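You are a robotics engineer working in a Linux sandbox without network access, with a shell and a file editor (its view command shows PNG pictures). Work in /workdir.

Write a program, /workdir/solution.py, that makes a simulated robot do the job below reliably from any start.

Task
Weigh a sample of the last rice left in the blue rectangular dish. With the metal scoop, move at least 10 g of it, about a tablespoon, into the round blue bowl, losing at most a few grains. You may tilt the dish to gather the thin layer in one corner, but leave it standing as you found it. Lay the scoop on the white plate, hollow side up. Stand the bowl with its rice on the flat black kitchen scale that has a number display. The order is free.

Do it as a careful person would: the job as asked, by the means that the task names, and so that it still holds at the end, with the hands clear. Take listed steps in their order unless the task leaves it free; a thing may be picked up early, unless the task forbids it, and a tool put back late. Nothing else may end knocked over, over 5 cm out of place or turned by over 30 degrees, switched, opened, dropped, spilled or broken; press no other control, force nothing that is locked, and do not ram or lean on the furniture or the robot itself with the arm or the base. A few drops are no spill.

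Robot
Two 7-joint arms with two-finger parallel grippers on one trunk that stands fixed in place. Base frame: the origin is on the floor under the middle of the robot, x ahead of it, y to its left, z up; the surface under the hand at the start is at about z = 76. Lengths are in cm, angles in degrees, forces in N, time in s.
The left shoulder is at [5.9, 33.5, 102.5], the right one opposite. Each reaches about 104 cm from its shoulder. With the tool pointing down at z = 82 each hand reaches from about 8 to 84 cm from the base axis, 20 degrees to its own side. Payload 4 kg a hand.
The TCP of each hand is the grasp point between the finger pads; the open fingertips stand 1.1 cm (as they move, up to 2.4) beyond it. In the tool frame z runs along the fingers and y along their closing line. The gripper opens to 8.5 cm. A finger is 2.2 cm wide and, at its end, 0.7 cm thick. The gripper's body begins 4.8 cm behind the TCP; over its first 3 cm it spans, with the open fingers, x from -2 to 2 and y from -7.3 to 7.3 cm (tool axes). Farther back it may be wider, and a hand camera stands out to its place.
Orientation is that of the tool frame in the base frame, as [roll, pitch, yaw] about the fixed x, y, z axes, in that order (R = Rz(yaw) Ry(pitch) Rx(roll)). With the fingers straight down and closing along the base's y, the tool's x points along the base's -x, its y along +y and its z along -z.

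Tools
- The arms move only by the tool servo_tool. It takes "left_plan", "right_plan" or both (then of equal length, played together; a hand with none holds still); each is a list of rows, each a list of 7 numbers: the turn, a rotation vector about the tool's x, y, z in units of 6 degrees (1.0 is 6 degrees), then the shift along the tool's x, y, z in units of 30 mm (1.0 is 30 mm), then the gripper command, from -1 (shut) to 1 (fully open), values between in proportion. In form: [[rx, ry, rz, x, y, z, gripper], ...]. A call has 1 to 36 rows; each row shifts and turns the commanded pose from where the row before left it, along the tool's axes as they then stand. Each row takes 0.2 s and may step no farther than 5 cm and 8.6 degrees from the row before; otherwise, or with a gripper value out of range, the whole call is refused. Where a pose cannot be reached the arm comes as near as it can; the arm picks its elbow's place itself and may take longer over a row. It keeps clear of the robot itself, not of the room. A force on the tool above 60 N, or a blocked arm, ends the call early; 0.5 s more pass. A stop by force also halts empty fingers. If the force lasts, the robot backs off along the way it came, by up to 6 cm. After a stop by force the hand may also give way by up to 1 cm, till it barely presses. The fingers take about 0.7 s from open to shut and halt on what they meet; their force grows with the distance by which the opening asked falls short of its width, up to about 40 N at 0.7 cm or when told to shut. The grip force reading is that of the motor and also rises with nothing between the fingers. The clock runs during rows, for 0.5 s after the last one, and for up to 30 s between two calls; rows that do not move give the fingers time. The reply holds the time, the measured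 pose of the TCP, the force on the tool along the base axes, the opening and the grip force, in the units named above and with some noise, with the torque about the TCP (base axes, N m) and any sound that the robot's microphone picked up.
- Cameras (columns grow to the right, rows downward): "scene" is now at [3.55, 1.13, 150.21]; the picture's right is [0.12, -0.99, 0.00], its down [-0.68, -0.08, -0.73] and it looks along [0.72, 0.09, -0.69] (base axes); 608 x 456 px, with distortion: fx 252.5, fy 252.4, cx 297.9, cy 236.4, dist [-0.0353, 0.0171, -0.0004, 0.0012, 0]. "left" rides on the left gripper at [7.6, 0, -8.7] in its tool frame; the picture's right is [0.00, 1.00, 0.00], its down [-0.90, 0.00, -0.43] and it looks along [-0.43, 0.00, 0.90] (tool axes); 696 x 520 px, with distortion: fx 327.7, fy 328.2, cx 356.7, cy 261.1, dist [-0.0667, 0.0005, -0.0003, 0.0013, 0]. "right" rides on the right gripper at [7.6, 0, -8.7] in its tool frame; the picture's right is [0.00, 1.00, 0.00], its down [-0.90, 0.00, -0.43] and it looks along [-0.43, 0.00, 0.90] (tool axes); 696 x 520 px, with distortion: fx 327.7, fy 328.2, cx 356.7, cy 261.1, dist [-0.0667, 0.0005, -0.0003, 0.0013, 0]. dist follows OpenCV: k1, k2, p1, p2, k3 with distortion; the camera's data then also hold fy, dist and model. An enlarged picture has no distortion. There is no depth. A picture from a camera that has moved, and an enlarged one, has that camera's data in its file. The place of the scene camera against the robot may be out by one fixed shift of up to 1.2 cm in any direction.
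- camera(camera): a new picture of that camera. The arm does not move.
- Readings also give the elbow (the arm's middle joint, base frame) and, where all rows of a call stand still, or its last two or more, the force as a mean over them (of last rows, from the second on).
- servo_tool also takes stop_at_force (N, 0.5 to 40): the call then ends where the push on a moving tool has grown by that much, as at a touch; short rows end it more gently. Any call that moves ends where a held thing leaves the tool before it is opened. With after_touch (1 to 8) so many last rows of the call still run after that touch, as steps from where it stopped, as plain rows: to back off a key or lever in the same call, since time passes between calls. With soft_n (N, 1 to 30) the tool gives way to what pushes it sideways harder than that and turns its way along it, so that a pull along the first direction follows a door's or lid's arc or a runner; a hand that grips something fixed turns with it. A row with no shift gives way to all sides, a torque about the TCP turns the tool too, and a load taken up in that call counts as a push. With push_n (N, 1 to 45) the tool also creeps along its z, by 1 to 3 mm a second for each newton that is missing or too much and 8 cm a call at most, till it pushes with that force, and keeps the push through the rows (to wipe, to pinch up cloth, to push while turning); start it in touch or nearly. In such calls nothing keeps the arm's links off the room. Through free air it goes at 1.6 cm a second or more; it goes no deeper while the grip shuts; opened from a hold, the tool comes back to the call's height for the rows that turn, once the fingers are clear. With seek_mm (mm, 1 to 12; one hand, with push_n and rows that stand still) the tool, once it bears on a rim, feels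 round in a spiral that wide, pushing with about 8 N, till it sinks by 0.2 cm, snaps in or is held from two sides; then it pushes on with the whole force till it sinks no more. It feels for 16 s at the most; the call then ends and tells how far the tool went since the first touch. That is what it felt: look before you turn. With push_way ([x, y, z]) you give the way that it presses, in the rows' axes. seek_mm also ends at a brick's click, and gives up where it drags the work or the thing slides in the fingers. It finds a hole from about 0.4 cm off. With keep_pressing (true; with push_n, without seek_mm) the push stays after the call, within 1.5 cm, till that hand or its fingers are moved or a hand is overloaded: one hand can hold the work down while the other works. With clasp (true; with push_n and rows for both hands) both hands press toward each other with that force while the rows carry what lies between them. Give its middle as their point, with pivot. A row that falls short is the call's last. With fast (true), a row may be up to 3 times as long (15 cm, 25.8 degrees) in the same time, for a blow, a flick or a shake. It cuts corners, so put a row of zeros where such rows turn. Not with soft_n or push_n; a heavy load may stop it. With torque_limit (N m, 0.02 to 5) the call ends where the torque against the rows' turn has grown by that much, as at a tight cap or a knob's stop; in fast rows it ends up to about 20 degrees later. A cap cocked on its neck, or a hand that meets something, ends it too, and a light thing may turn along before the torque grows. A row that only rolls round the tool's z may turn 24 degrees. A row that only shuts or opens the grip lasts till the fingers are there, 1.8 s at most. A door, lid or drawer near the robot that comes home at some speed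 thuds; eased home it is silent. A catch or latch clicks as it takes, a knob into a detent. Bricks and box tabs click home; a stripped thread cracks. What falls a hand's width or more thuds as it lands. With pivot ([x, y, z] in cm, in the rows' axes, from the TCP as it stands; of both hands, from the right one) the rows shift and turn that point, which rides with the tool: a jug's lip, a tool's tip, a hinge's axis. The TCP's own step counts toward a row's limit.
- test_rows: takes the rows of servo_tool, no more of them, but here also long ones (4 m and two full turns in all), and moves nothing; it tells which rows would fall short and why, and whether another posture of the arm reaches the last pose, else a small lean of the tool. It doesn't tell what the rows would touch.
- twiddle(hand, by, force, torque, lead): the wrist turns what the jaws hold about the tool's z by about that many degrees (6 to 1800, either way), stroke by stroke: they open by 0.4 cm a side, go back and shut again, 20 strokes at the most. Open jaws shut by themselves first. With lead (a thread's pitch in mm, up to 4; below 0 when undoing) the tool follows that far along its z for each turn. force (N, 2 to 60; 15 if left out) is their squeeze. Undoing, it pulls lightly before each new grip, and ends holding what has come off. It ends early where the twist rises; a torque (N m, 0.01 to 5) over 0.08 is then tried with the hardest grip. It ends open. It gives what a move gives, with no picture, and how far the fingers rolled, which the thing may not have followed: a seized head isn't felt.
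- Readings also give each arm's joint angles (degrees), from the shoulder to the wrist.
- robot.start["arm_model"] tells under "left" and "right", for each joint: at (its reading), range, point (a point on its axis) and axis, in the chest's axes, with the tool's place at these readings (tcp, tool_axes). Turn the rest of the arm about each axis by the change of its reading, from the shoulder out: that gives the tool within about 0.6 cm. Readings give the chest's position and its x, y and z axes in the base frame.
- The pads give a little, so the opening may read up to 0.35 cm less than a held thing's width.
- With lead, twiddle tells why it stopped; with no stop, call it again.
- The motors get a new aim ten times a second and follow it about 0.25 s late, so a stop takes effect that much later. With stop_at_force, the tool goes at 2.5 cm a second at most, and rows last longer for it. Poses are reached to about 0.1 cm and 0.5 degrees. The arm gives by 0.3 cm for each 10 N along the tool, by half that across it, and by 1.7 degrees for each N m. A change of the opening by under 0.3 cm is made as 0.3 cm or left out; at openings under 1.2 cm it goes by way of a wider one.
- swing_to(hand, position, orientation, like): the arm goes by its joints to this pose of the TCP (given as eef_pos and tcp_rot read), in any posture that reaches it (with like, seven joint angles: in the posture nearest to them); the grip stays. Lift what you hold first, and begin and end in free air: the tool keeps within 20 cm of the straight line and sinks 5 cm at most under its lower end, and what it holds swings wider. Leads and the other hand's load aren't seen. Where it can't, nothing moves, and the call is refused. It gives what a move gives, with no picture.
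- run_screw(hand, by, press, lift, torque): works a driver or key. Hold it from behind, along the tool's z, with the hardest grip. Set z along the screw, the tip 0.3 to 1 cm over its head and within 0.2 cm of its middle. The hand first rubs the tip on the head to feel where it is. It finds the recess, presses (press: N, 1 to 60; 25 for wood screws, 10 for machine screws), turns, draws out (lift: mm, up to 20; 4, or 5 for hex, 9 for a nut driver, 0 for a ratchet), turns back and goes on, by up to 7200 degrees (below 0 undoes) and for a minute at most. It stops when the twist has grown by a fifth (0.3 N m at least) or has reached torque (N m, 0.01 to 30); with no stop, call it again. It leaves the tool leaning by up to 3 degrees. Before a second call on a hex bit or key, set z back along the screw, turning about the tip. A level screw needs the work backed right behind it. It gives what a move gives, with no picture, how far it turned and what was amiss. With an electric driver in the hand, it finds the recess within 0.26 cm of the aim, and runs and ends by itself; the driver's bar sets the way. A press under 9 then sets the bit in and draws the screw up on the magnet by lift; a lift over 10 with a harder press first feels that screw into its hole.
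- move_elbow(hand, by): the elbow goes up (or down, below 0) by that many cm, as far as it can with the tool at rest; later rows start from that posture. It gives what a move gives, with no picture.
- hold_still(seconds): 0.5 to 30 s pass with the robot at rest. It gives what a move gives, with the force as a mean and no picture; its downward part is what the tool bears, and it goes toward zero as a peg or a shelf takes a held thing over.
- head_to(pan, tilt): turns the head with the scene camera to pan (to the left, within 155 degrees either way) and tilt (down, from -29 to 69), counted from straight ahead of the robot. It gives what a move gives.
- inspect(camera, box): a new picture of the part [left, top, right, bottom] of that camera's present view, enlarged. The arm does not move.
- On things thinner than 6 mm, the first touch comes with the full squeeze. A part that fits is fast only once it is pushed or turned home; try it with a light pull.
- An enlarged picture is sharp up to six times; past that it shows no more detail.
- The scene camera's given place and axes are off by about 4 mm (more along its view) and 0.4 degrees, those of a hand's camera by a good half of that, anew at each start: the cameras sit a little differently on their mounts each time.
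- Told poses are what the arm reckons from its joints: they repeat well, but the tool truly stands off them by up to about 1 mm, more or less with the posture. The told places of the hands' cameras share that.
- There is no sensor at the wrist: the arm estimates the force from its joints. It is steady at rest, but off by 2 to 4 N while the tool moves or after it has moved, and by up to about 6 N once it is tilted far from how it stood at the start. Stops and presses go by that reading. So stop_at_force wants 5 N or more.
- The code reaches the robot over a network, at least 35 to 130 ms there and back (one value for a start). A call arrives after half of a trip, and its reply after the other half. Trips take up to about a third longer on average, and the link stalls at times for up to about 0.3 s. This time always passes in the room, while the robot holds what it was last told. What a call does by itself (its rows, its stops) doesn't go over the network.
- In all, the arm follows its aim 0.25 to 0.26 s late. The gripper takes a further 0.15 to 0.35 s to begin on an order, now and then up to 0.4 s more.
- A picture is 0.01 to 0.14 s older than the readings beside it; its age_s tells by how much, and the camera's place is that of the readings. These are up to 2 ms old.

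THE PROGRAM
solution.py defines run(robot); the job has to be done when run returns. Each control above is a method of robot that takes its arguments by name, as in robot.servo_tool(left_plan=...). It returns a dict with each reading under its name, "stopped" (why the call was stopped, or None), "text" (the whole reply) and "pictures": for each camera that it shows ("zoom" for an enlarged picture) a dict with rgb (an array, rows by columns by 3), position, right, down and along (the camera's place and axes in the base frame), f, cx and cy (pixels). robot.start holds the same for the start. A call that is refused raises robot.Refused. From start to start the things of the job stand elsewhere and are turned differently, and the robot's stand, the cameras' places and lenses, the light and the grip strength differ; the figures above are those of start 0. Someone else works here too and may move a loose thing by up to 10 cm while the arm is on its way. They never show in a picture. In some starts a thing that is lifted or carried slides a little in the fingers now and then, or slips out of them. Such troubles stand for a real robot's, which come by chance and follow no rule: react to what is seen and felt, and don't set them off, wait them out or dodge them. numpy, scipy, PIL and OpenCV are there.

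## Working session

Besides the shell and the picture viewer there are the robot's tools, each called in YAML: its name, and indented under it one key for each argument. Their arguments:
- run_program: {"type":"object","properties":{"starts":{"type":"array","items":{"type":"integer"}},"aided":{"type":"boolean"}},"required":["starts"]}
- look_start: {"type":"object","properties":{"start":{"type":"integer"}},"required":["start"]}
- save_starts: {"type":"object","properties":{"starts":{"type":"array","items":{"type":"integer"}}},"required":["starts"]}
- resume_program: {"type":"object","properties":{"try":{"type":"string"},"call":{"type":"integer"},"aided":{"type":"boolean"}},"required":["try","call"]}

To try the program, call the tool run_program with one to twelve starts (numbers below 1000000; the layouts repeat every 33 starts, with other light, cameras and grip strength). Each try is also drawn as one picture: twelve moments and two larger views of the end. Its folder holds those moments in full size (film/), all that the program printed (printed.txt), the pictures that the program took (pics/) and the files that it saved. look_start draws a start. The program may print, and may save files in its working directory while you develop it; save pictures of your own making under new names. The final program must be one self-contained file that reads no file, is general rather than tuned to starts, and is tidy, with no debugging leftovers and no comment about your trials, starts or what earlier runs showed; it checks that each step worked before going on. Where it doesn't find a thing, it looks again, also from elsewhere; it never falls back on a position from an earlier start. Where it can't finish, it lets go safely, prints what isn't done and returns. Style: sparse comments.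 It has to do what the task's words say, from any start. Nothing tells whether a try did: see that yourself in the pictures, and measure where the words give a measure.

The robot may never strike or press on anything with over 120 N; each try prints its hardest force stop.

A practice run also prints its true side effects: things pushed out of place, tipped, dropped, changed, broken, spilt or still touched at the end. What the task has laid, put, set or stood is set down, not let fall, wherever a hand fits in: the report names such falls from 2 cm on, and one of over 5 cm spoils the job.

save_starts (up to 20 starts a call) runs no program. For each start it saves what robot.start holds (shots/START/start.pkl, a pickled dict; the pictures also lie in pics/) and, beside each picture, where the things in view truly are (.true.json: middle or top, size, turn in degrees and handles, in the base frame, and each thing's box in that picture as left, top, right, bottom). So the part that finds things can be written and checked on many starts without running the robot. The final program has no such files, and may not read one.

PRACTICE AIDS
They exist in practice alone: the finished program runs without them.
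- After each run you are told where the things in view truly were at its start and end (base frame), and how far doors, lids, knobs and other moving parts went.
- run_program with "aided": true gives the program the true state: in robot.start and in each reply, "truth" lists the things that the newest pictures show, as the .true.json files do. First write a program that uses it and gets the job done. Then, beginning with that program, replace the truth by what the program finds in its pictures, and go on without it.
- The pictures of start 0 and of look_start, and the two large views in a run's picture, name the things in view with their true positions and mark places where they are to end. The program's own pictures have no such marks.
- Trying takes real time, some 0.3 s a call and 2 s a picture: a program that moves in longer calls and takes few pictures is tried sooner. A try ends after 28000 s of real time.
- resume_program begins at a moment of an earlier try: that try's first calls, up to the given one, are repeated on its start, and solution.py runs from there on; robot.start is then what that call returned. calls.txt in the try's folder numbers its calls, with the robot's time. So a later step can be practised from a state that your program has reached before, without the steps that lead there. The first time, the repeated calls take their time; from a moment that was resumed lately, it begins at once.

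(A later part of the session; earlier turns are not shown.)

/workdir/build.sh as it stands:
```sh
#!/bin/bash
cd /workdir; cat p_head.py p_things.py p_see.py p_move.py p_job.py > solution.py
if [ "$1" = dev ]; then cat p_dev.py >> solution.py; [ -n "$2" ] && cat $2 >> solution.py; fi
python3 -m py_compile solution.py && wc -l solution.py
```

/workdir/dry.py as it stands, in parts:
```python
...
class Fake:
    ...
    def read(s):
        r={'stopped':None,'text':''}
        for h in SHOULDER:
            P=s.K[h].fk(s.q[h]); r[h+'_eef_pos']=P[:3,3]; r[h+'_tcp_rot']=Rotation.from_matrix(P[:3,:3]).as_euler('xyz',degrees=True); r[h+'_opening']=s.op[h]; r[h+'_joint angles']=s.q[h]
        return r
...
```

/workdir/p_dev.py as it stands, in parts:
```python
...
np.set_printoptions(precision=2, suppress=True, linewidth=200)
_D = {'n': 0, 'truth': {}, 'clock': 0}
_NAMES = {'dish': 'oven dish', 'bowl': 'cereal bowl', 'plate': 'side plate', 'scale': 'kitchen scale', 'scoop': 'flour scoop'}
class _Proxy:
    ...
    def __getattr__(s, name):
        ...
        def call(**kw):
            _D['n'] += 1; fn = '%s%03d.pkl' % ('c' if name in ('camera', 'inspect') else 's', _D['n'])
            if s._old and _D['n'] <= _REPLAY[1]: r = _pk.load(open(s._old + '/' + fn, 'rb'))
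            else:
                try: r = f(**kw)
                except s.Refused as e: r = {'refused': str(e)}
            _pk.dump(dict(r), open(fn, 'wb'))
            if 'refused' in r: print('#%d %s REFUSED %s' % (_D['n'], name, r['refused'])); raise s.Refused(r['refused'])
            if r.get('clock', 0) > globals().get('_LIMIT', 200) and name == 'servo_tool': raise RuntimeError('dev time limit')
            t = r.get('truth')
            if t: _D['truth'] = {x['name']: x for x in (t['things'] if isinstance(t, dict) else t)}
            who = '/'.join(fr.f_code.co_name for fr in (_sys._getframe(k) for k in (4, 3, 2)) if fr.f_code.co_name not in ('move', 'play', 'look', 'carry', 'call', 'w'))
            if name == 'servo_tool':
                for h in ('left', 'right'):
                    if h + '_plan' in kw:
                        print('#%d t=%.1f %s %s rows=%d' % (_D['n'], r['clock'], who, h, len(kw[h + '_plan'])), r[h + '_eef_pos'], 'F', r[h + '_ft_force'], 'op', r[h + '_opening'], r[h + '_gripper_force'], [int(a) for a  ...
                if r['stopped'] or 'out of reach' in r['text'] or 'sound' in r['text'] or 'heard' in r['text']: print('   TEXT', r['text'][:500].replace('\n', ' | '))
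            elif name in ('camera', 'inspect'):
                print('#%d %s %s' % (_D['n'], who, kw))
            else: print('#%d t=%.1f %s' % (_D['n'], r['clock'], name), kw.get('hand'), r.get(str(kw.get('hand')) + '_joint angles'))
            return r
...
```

```bash
cd /workdir; for r in runs/018_*; do echo == $r; grep -E "Setback|Not done|Traceback|grain|held |REFUSED|stopped|False" $r/printed.txt | cut -c1-200; ls $r/pics | tail -2; done; cat cm.py
```

```text
== runs/018_start2
    held 0.89 [ 0.09  0.11 -0.05] [2.4 0.7 0.3] lip [69.19 27.55 75.7 ] ('err', array([ 0.24, -0.09, -0.2 ]), array([ 0.29,  0.03, -0.08]), [60.6, 35.0, 78.1])
    grain 0.0
    held 0.92 [-0.02 -0.   -0.05] [ 0.1 -0.4  0.2] lip [58.8   7.01 88.26] ('err', array([ 0.16, -0.11, -0.22]), array([ 0.13, -0.08, -0.11]), [58.7, 16.4, 95.0])
    grain 0.1
    held 0.87 [-0.06 -0.02  0.08] [ 3.1 -0.1 -0.1] lip [58.89 -0.32 88.39] ('err', array([ 0.15, -0.2 , -0.18]), array([ 0.15, -0.14,  0.01]), [58.8, 10.6, 92.3])
    grain 6.4
    held 0.94 [ 0.03  0.02 -0.01] [ 1.4 -0.1 -0.2] lip [ 54.97 -23.05  88.24] ('err', array([ 0.08, -0.16, -0.13]), array([ 0.1 , -0.2 , -0.03]), [55.5, -12.2, 92.1])
    grain 6.7
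    held 0.77 [-0.28  0.1   0.13] [ 3.8  6.8 -0.5] lip [ 54.35 -23.34  87.27] ('err', array([-0.04, -0.11, -0.05]), array([-0.11,  0.2 , -0.27]), [54.9, -13.2, 92.6])
    grain 0.0
    held 0.89 [ 0.06  0.   -0.13] [ 0.8 -1.2  0.2] lip [56.65  7.13 88.3 ] ('err', array([ 0.11, -0.09, -0.12]), array([ 0.28, -0.11,  0.1 ]), [56.6, 16.6, 94.8])
    grain 0.0
    held 0.90 [ 0.06 -0.02 -0.2 ] [0.4 0.6 0.3] lip [56.56 -0.27 87.88] ('err', array([ 0.1 , -0.22, -0.11]), array([ 0.19, -0.18, -0.  ]), [56.4, 10.6, 91.9])
    grain 7.7
    held 0.88 [-0.07 -0.01 -0.22] [ 1.4  3.7 -0.1] lip [ 55.1  -22.05  86.95] ('err', array([ 0.14, -0.24, -0.28]), array([ 0.22, -0.19, -0.14]), [55.5, -11.4, 91.7])
    grain 7.2
    held 0.88 [-0.02 -0.01  0.08] [-1.1  0.4  0.1] lip [ 54.89 -22.57  85.68] ('err', array([-0.07, -0.25, -0.1 ]), array([-0.08, -0.16, -0.16]), [55.1, -12.9, 92.1])
    grain 0.1
    grain 49.4
    held 0.97 [-0.02  0.01 -0.01] [ 0.   0.2 -0.3] lip [71.82 56.22 85.67] ('err', array([ 0.19, -0.  , -0.22]), array([ 0.23,  0.14, -0.05]), [60.9, 58.6, 88.7])
    grain 0.0
    spot sandwich press handle False 
092_zoom.json
092_zoom.png
== runs/018_start32
    spot sandwich press handle False 
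    held 0.89 [ 0.1  -0.13  0.07] [3.1 0.8 1.4] lip [68.93 22.62 75.81] ('err', array([-0.05, -0.19, -0.07]), array([-0.01, -0.12,  0.06]), [60.4, 29.9, 78.1])
    grain 0.0
    held 0.92 [-0.11 -0.06  0.  ] [-1.1 -0.7  0.4] lip [58.59  2.11 88.57] ('err', array([-0.26, -0.03, -0.02]), array([-0.22,  0.04,  0.03]), [58.9, 11.5, 95.0])
    grain 0.2
    held 0.89 [-0.1  -0.01  0.18] [ 0.7 -0.2 -0.2] lip [58.4  -5.53 88.6 ] ('err', array([-0.25,  0.09,  0.13]), array([-0.18,  0.15,  0.21]), [58.7, 5.1, 92.2])
    grain 7.7
    held 0.93 [ 0.05  0.02 -0.02] [ 0.1 -0.1 -0.2] lip [ 59.4  -20.58  88.27] ('err', array([-0.18,  0.  ,  0.04]), array([-0.21,  0.04,  0.16]), [59.0, -9.9, 92.0])
    grain 7.9
    held 0.92 [ 0.09  0.   -0.03] [ 0.2 -0.2 -0.2] lip [ 59.37 -21.19  85.57] ('err', array([ 0.13, -0.03, -0.09]), array([ 0.03,  0.13, -0.14]), [58.3, -11.8, 92.0])
    grain 0.0
    held 0.93 [-0.02 -0.02 -0.07] [-0.4 -0.6  0.1] lip [56.11  1.9  88.35] ('err', array([-0.23, -0.08,  0.02]), array([-0.18, -0.03,  0.1 ]), [56.4, 11.3, 94.8])
    grain 0.5
    held 0.91 [-0.01 -0.04  0.08] [ 0.8 -0.4 -0.1] lip [56.22 -5.47 88.43] ('err', array([-0.21,  0.02,  0.02]), array([-0.24, -0.02,  0.14]), [56.5, 5.2, 92.2])
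    grain 7.5
    held 0.92 [-0.    0.03  0.05] [ 0.   0.1 -0.2] lip [ 59.46 -20.98  88.26] ('err', array([-0.2 , -0.01,  0.08]), array([-0.22,  0.02,  0.22]), [59.1, -10.3, 92.0])
    grain 7.5
    held 0.88 [ 0.07  0.02 -0.06] [ 0.3 -0.3 -0.3] lip [ 59.53 -21.09  85.66] ('err', array([ 0.13, -0.08, -0.04]), array([ 0.08,  0.05, -0.05]), [58.4, -11.7, 92.1])
    grain 0.1
    grain 50.6
    held 0.94 [ 0.01  0.02 -0.  ] [ 0.   0.1 -0.3] lip [67.35 49.42 86.88] ('err', array([-0.01, -0.18, -0.01]), array([-0.  , -0.03,  0.12]), [57.1, 53.9, 89.1])
    grain 0.0
#68 t=124.1  right rows=3 [59.57, -46.07, 83.46] F [1.1, 0.9, -0.2] op 1.2 39.8 [-26, 37, -14, 102, 9, 23, 98] stopped in row 3 (right hand): the force on the tool changed by as much as was asked; the
090_zoom.json
090_zoom.png
== runs/018_start9
    held 0.91 [ 0.69 -0.14 -0.1 ] [3.2 1.5 0.9] lip [70.79 26.88 75.52] ('err', array([ 0.21, -0.39, -0.23]), array([ 0.15, -0.34, -0.03]), [60.2, 31.2, 78.1])
    grain 0.0
    held 0.95 [ 0.02  0.03 -0.17] [-0.6 -1.  -0. ] lip [58.92  7.48 88.11] ('err', array([-0.25, -0.16, -0.43]), array([-0.17, -0.14, -0.4 ]), [59.1, 16.9, 95.1])
    grain 0.3
    held 0.96 [-0.06 -0.01  0.06] [-0.2  0.2  0.4] lip [58.64 -0.07 88.  ] ('err', array([-0.18, -0.24, -0.34]), array([-0.22, -0.21, -0.2 ]), [58.9, 10.8, 92.3])
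    grain 6.2
    held 0.93 [ 0.09  0.   -0.09] [ 0.6 -0.1 -0.1] lip [ 56.22 -21.01  88.01] ('err', array([-0.24, -0.25, -0.51]), array([-0.17, -0.2 , -0.33]), [56.7, -10.1, 92.4])
    grain 6.2
    held 0.95 [0.01 0.   0.03] [-0.3  0.1 -0.1] lip [ 55.82 -21.45  85.77] ('err', array([ 0.33, -0.55,  0.07]), array([ 0.33, -0.4 , -0.05]), [55.5, -11.4, 91.9])
    grain 0.1
    held 0.99 [-0.02  0.01 -0.09] [ 0.5 -0.5 -0. ] lip [56.49  7.65 88.03] ('err', array([-0.18, -0.12, -0.57]), array([-0.22, -0.11, -0.41]), [56.7, 17.0, 95.2])
    grain 0.3
    held 0.92 [-0.05  0.02 -0.03] [ 0.2 -0.3 -0.2] lip [56.22 -0.   88.17] ('err', array([-0.22, -0.23, -0.5 ]), array([-0.13, -0.18, -0.45]), [56.4, 10.9, 92.5])
    grain 6.9
    held 0.93 [ 0.07 -0.   -0.03] [ 0.7  0.  -0.1] lip [ 56.15 -21.15  87.88] ('err', array([-0.25, -0.21, -0.58]), array([-0.2 , -0.18, -0.46]), [56.6, -10.3, 92.4])
    grain 6.7
    held 0.98 [-0.   -0.02  0.16] [-0.4  0.7  0.1] lip [ 55.84 -21.33  85.8 ] ('err', array([ 0.29, -0.51,  0.08]), array([ 0.28, -0.45, -0.06]), [55.5, -11.3, 91.9])
    grain 0.0
    held 1.00 [-0.05 -0.   -0.05] [-1.3 -0.8 -0. ] lip [57.6   7.55 88.12] ('err', array([-0.2 , -0.1 , -0.51]), array([-0.19, -0.09, -0.36]), [57.8, 16.9, 95.2])
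    grain 0.4
    held 0.95 [-0.02  0.   -0.  ] [1.4 0.2 0.1] lip [57.74 -0.05 87.96] ('err', array([-0.19, -0.21, -0.41]), array([-0.16, -0.17, -0.39]), [57.9, 10.8, 92.3])
    grain 5.7
    held 0.97 [ 0.07  0.02 -0.07] [ 0.8 -0.1 -0.2] lip [ 56.15 -21.03  87.84] ('err', array([-0.23, -0.28, -0.55]), array([-0.17, -0.24, -0.45]), [56.6, -10.1, 92.3])
    grain 5.8
    held 0.94 [ 0.03 -0.01  0.07] [-0.6  0.4  0. ] lip [ 55.85 -21.43  85.76] ('err', array([ 0.27, -0.53,  0.05]), array([ 0.23, -0.47,  0.01]), [55.5, -11.4, 91.9])
    grain 0.1
    grain 48.9
    held 0.94 [ 0.02  0.01 -0.03] [ 0.5 -0.1 -0.1] lip [70.25 46.1  86.5 ] ('err', array([ 0.28, -0.48, -0.45]), array([ 0.28, -0.37, -0.35]), [59.7, 50.8, 89.3])
    grain 0.5
107_zoom.json
107_zoom.png
import sys,glob,pickle,numpy as np,cv2,os
# usage: cm.py run n1 n2 ... : montage of pickled camera replies
run=glob.glob('/workdir/runs/%s*'%sys.argv[1])[0]
fs=sorted(glob.glob(run+'/**/c[0-9][0-9][0-9].pkl',recursive=True))
if len(sys.argv)>2: fs=[f for f in fs if str(int(f[-7:-4])) in sys.argv[2:]]
ims=[]
for f in fs:
    r=pickle.load(open(f,'rb')); im=np.ascontiguousarray(list(r['pictures'].values())[0]['rgb']); im=cv2.resize(im,(696,520))
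    cv2.putText(im,f[-7:-4],(5,25),0,0.9,(255,0,0),2); ims.append(im)
c=2 if len(ims)<=4 else 3 if len(ims)<=9 else 4
while len(ims)%c: ims.append(ims[0]*0)
M=np.vstack([np.hstack(ims[i:i+c]) for i in range(0,len(ims),c)])
if M.shape[1]>1800: M=cv2.resize(M,None,fx=1800/M.shape[1],fy=1800/M.shape[1],interpolation=cv2.INTER_AREA)
cv2.imwrite('/workdir/v/a.png',M[...,::-1])
```

View /workdir/runs/018_start2/film.png

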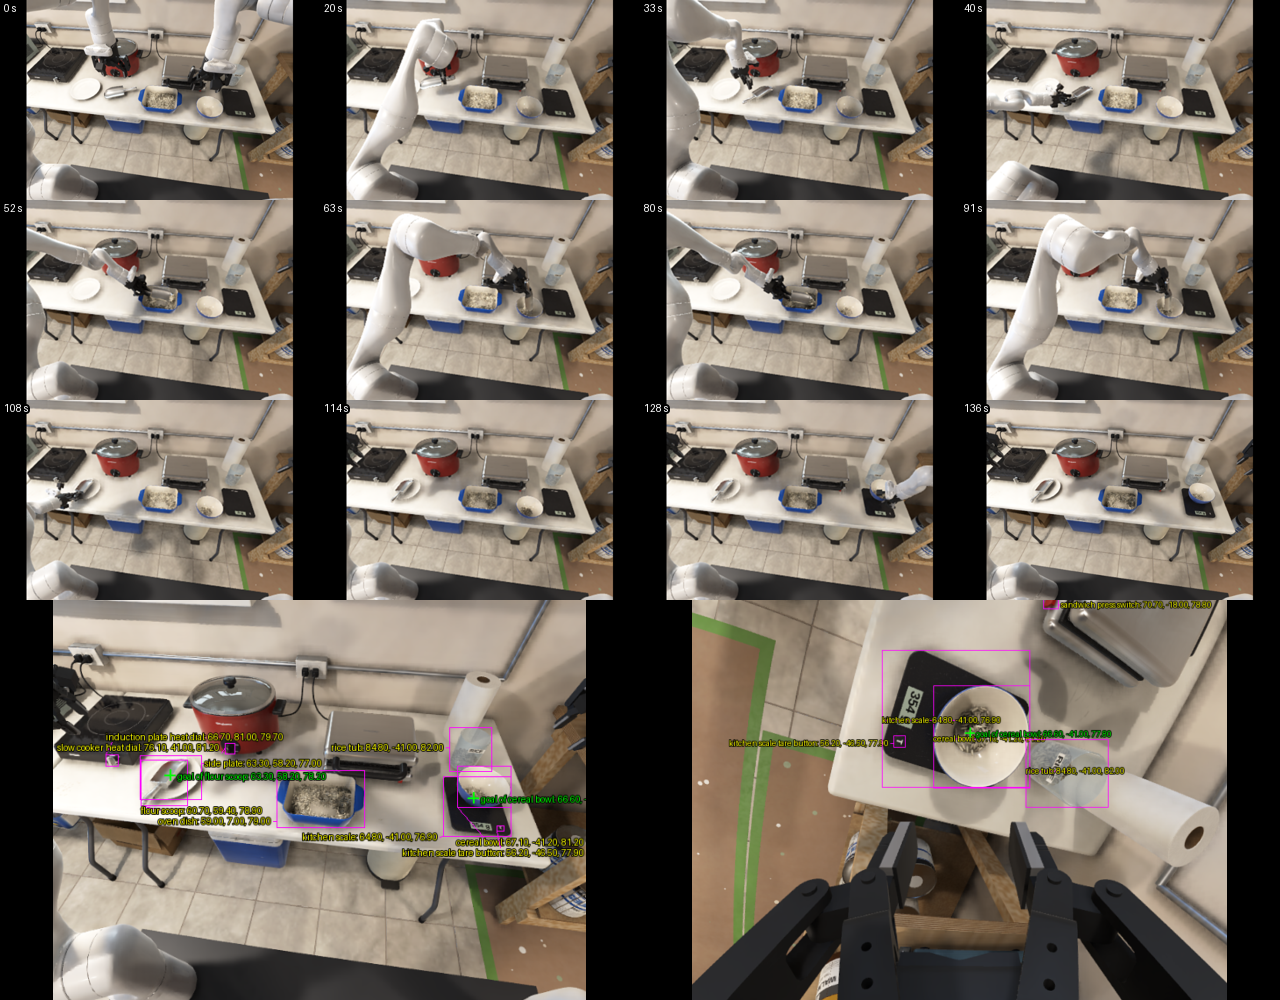

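```bash
cd /workdir && ls runs/018_start2 runs/018_start2/film; cat > ends.py <<'E'
import sys,glob,cv2,numpy as np
# usage: ends.py RUN [starts] : the two large end views of each try
fs=sorted(glob.glob('/workdir/runs/%s_*/film.png'%sys.argv[1]))
if len(sys.argv)>2: fs=[f for f in fs if f.split('start')[-1].split('/')[0] in sys.argv[2:]]
ims=[]
for f in fs:
    im=cv2.imread(f)[600:]; im=np.hstack([im[40:300,53:587],im[0:260,760:1126]]).copy()
    cv2.putText(im,f.split('/')[-2],(5,22),0,0.7,(0,0,255),2); ims.append(im)
if len(ims)%2: ims.append(ims[0]*0)
cv2.imwrite('/workdir/v/a.png',np.vstack([np.hstack(ims[i:i+2]) for i in range(0,len(ims),2)]))
E
python3 ends.py 018
```

```text
runs/018_start2:
c003.pkl
c004.pkl
c006.pkl
c017.pkl
c020.pkl
c023.pkl
c027.pkl
c029.pkl
c030.pkl
c033.pkl
c036.pkl
c040.pkl
c042.pkl
c043.pkl
c046.pkl
c049.pkl
c051.pkl
c057.pkl
c059.pkl
c061.pkl
c066.pkl
c072.pkl
c073.pkl
calls.txt
film
film.png
pics
printed.txt
s001.pkl
s002.pkl
s005.pkl
s007.pkl
s008.pkl
s009.pkl
s010.pkl
s011.pkl
s012.pkl
s013.pkl
s014.pkl
s015.pkl
s016.pkl
s018.pkl
s019.pkl
s021.pkl
s022.pkl
s024.pkl
s025.pkl
s026.pkl
s028.pkl
s031.pkl
s032.pkl
s034.pkl
s035.pkl
s037.pkl
s038.pkl
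s039.pkl
s041.pkl
s044.pkl
s045.pkl
s047.pkl
s048.pkl
s050.pkl
s052.pkl
s053.pkl
s054.pkl
s055.pkl
s056.pkl
s058.pkl
s060.pkl
s062.pkl
s063.pkl
s064.pkl
s065.pkl
s067.pkl
s068.pkl
s069.pkl
s070.pkl
s071.pkl
solution.py
start.pkl

runs/018_start2/film:
00_0s.png
01_20s.png
02_33s.png
03_40s.png
04_52s.png
05_63s.png
06_80s.png
07_91s.png
08_108s.png
09_114s.png
10_128s.png
11_136s.png
```

View /workdir/v/a.png

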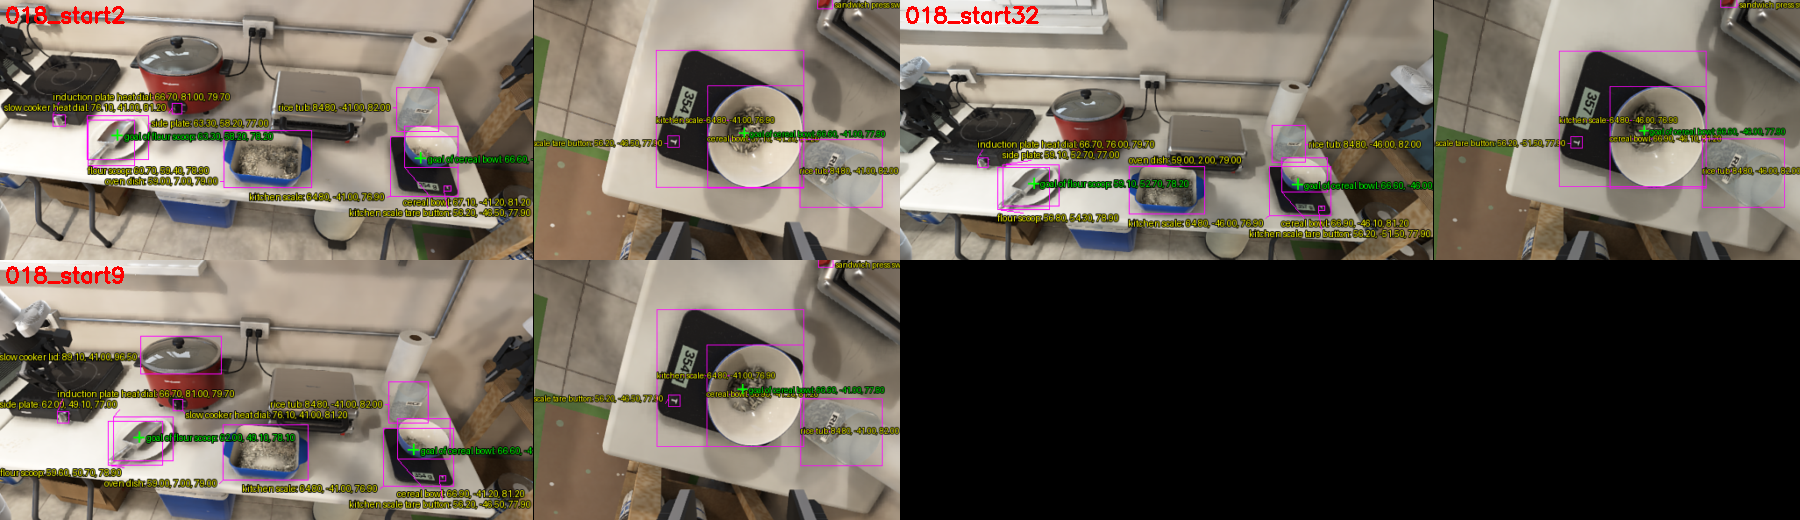

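```bash
cd /workdir && python3 - <<'E'
s=open('p_dev.py').read()
s=s.replace("_D = {'n': 0,","""import builtins as _bi
def print(*a, **k):
    with open('log.txt', 'a') as f: _bi.print(*a, file=f)
    if a and str(a[0]).startswith(('Setback', 'Not done', 'Traceback')): _bi.print(*a)
_D = {'n': 0,""",1)
s=s.replace("globals().get('_LIMIT', 200)","globals().get('_LIMIT', 330)")
open('p_dev.py','w').write(s)
E
./build.sh dev
```

```text
1231 solution.py
```

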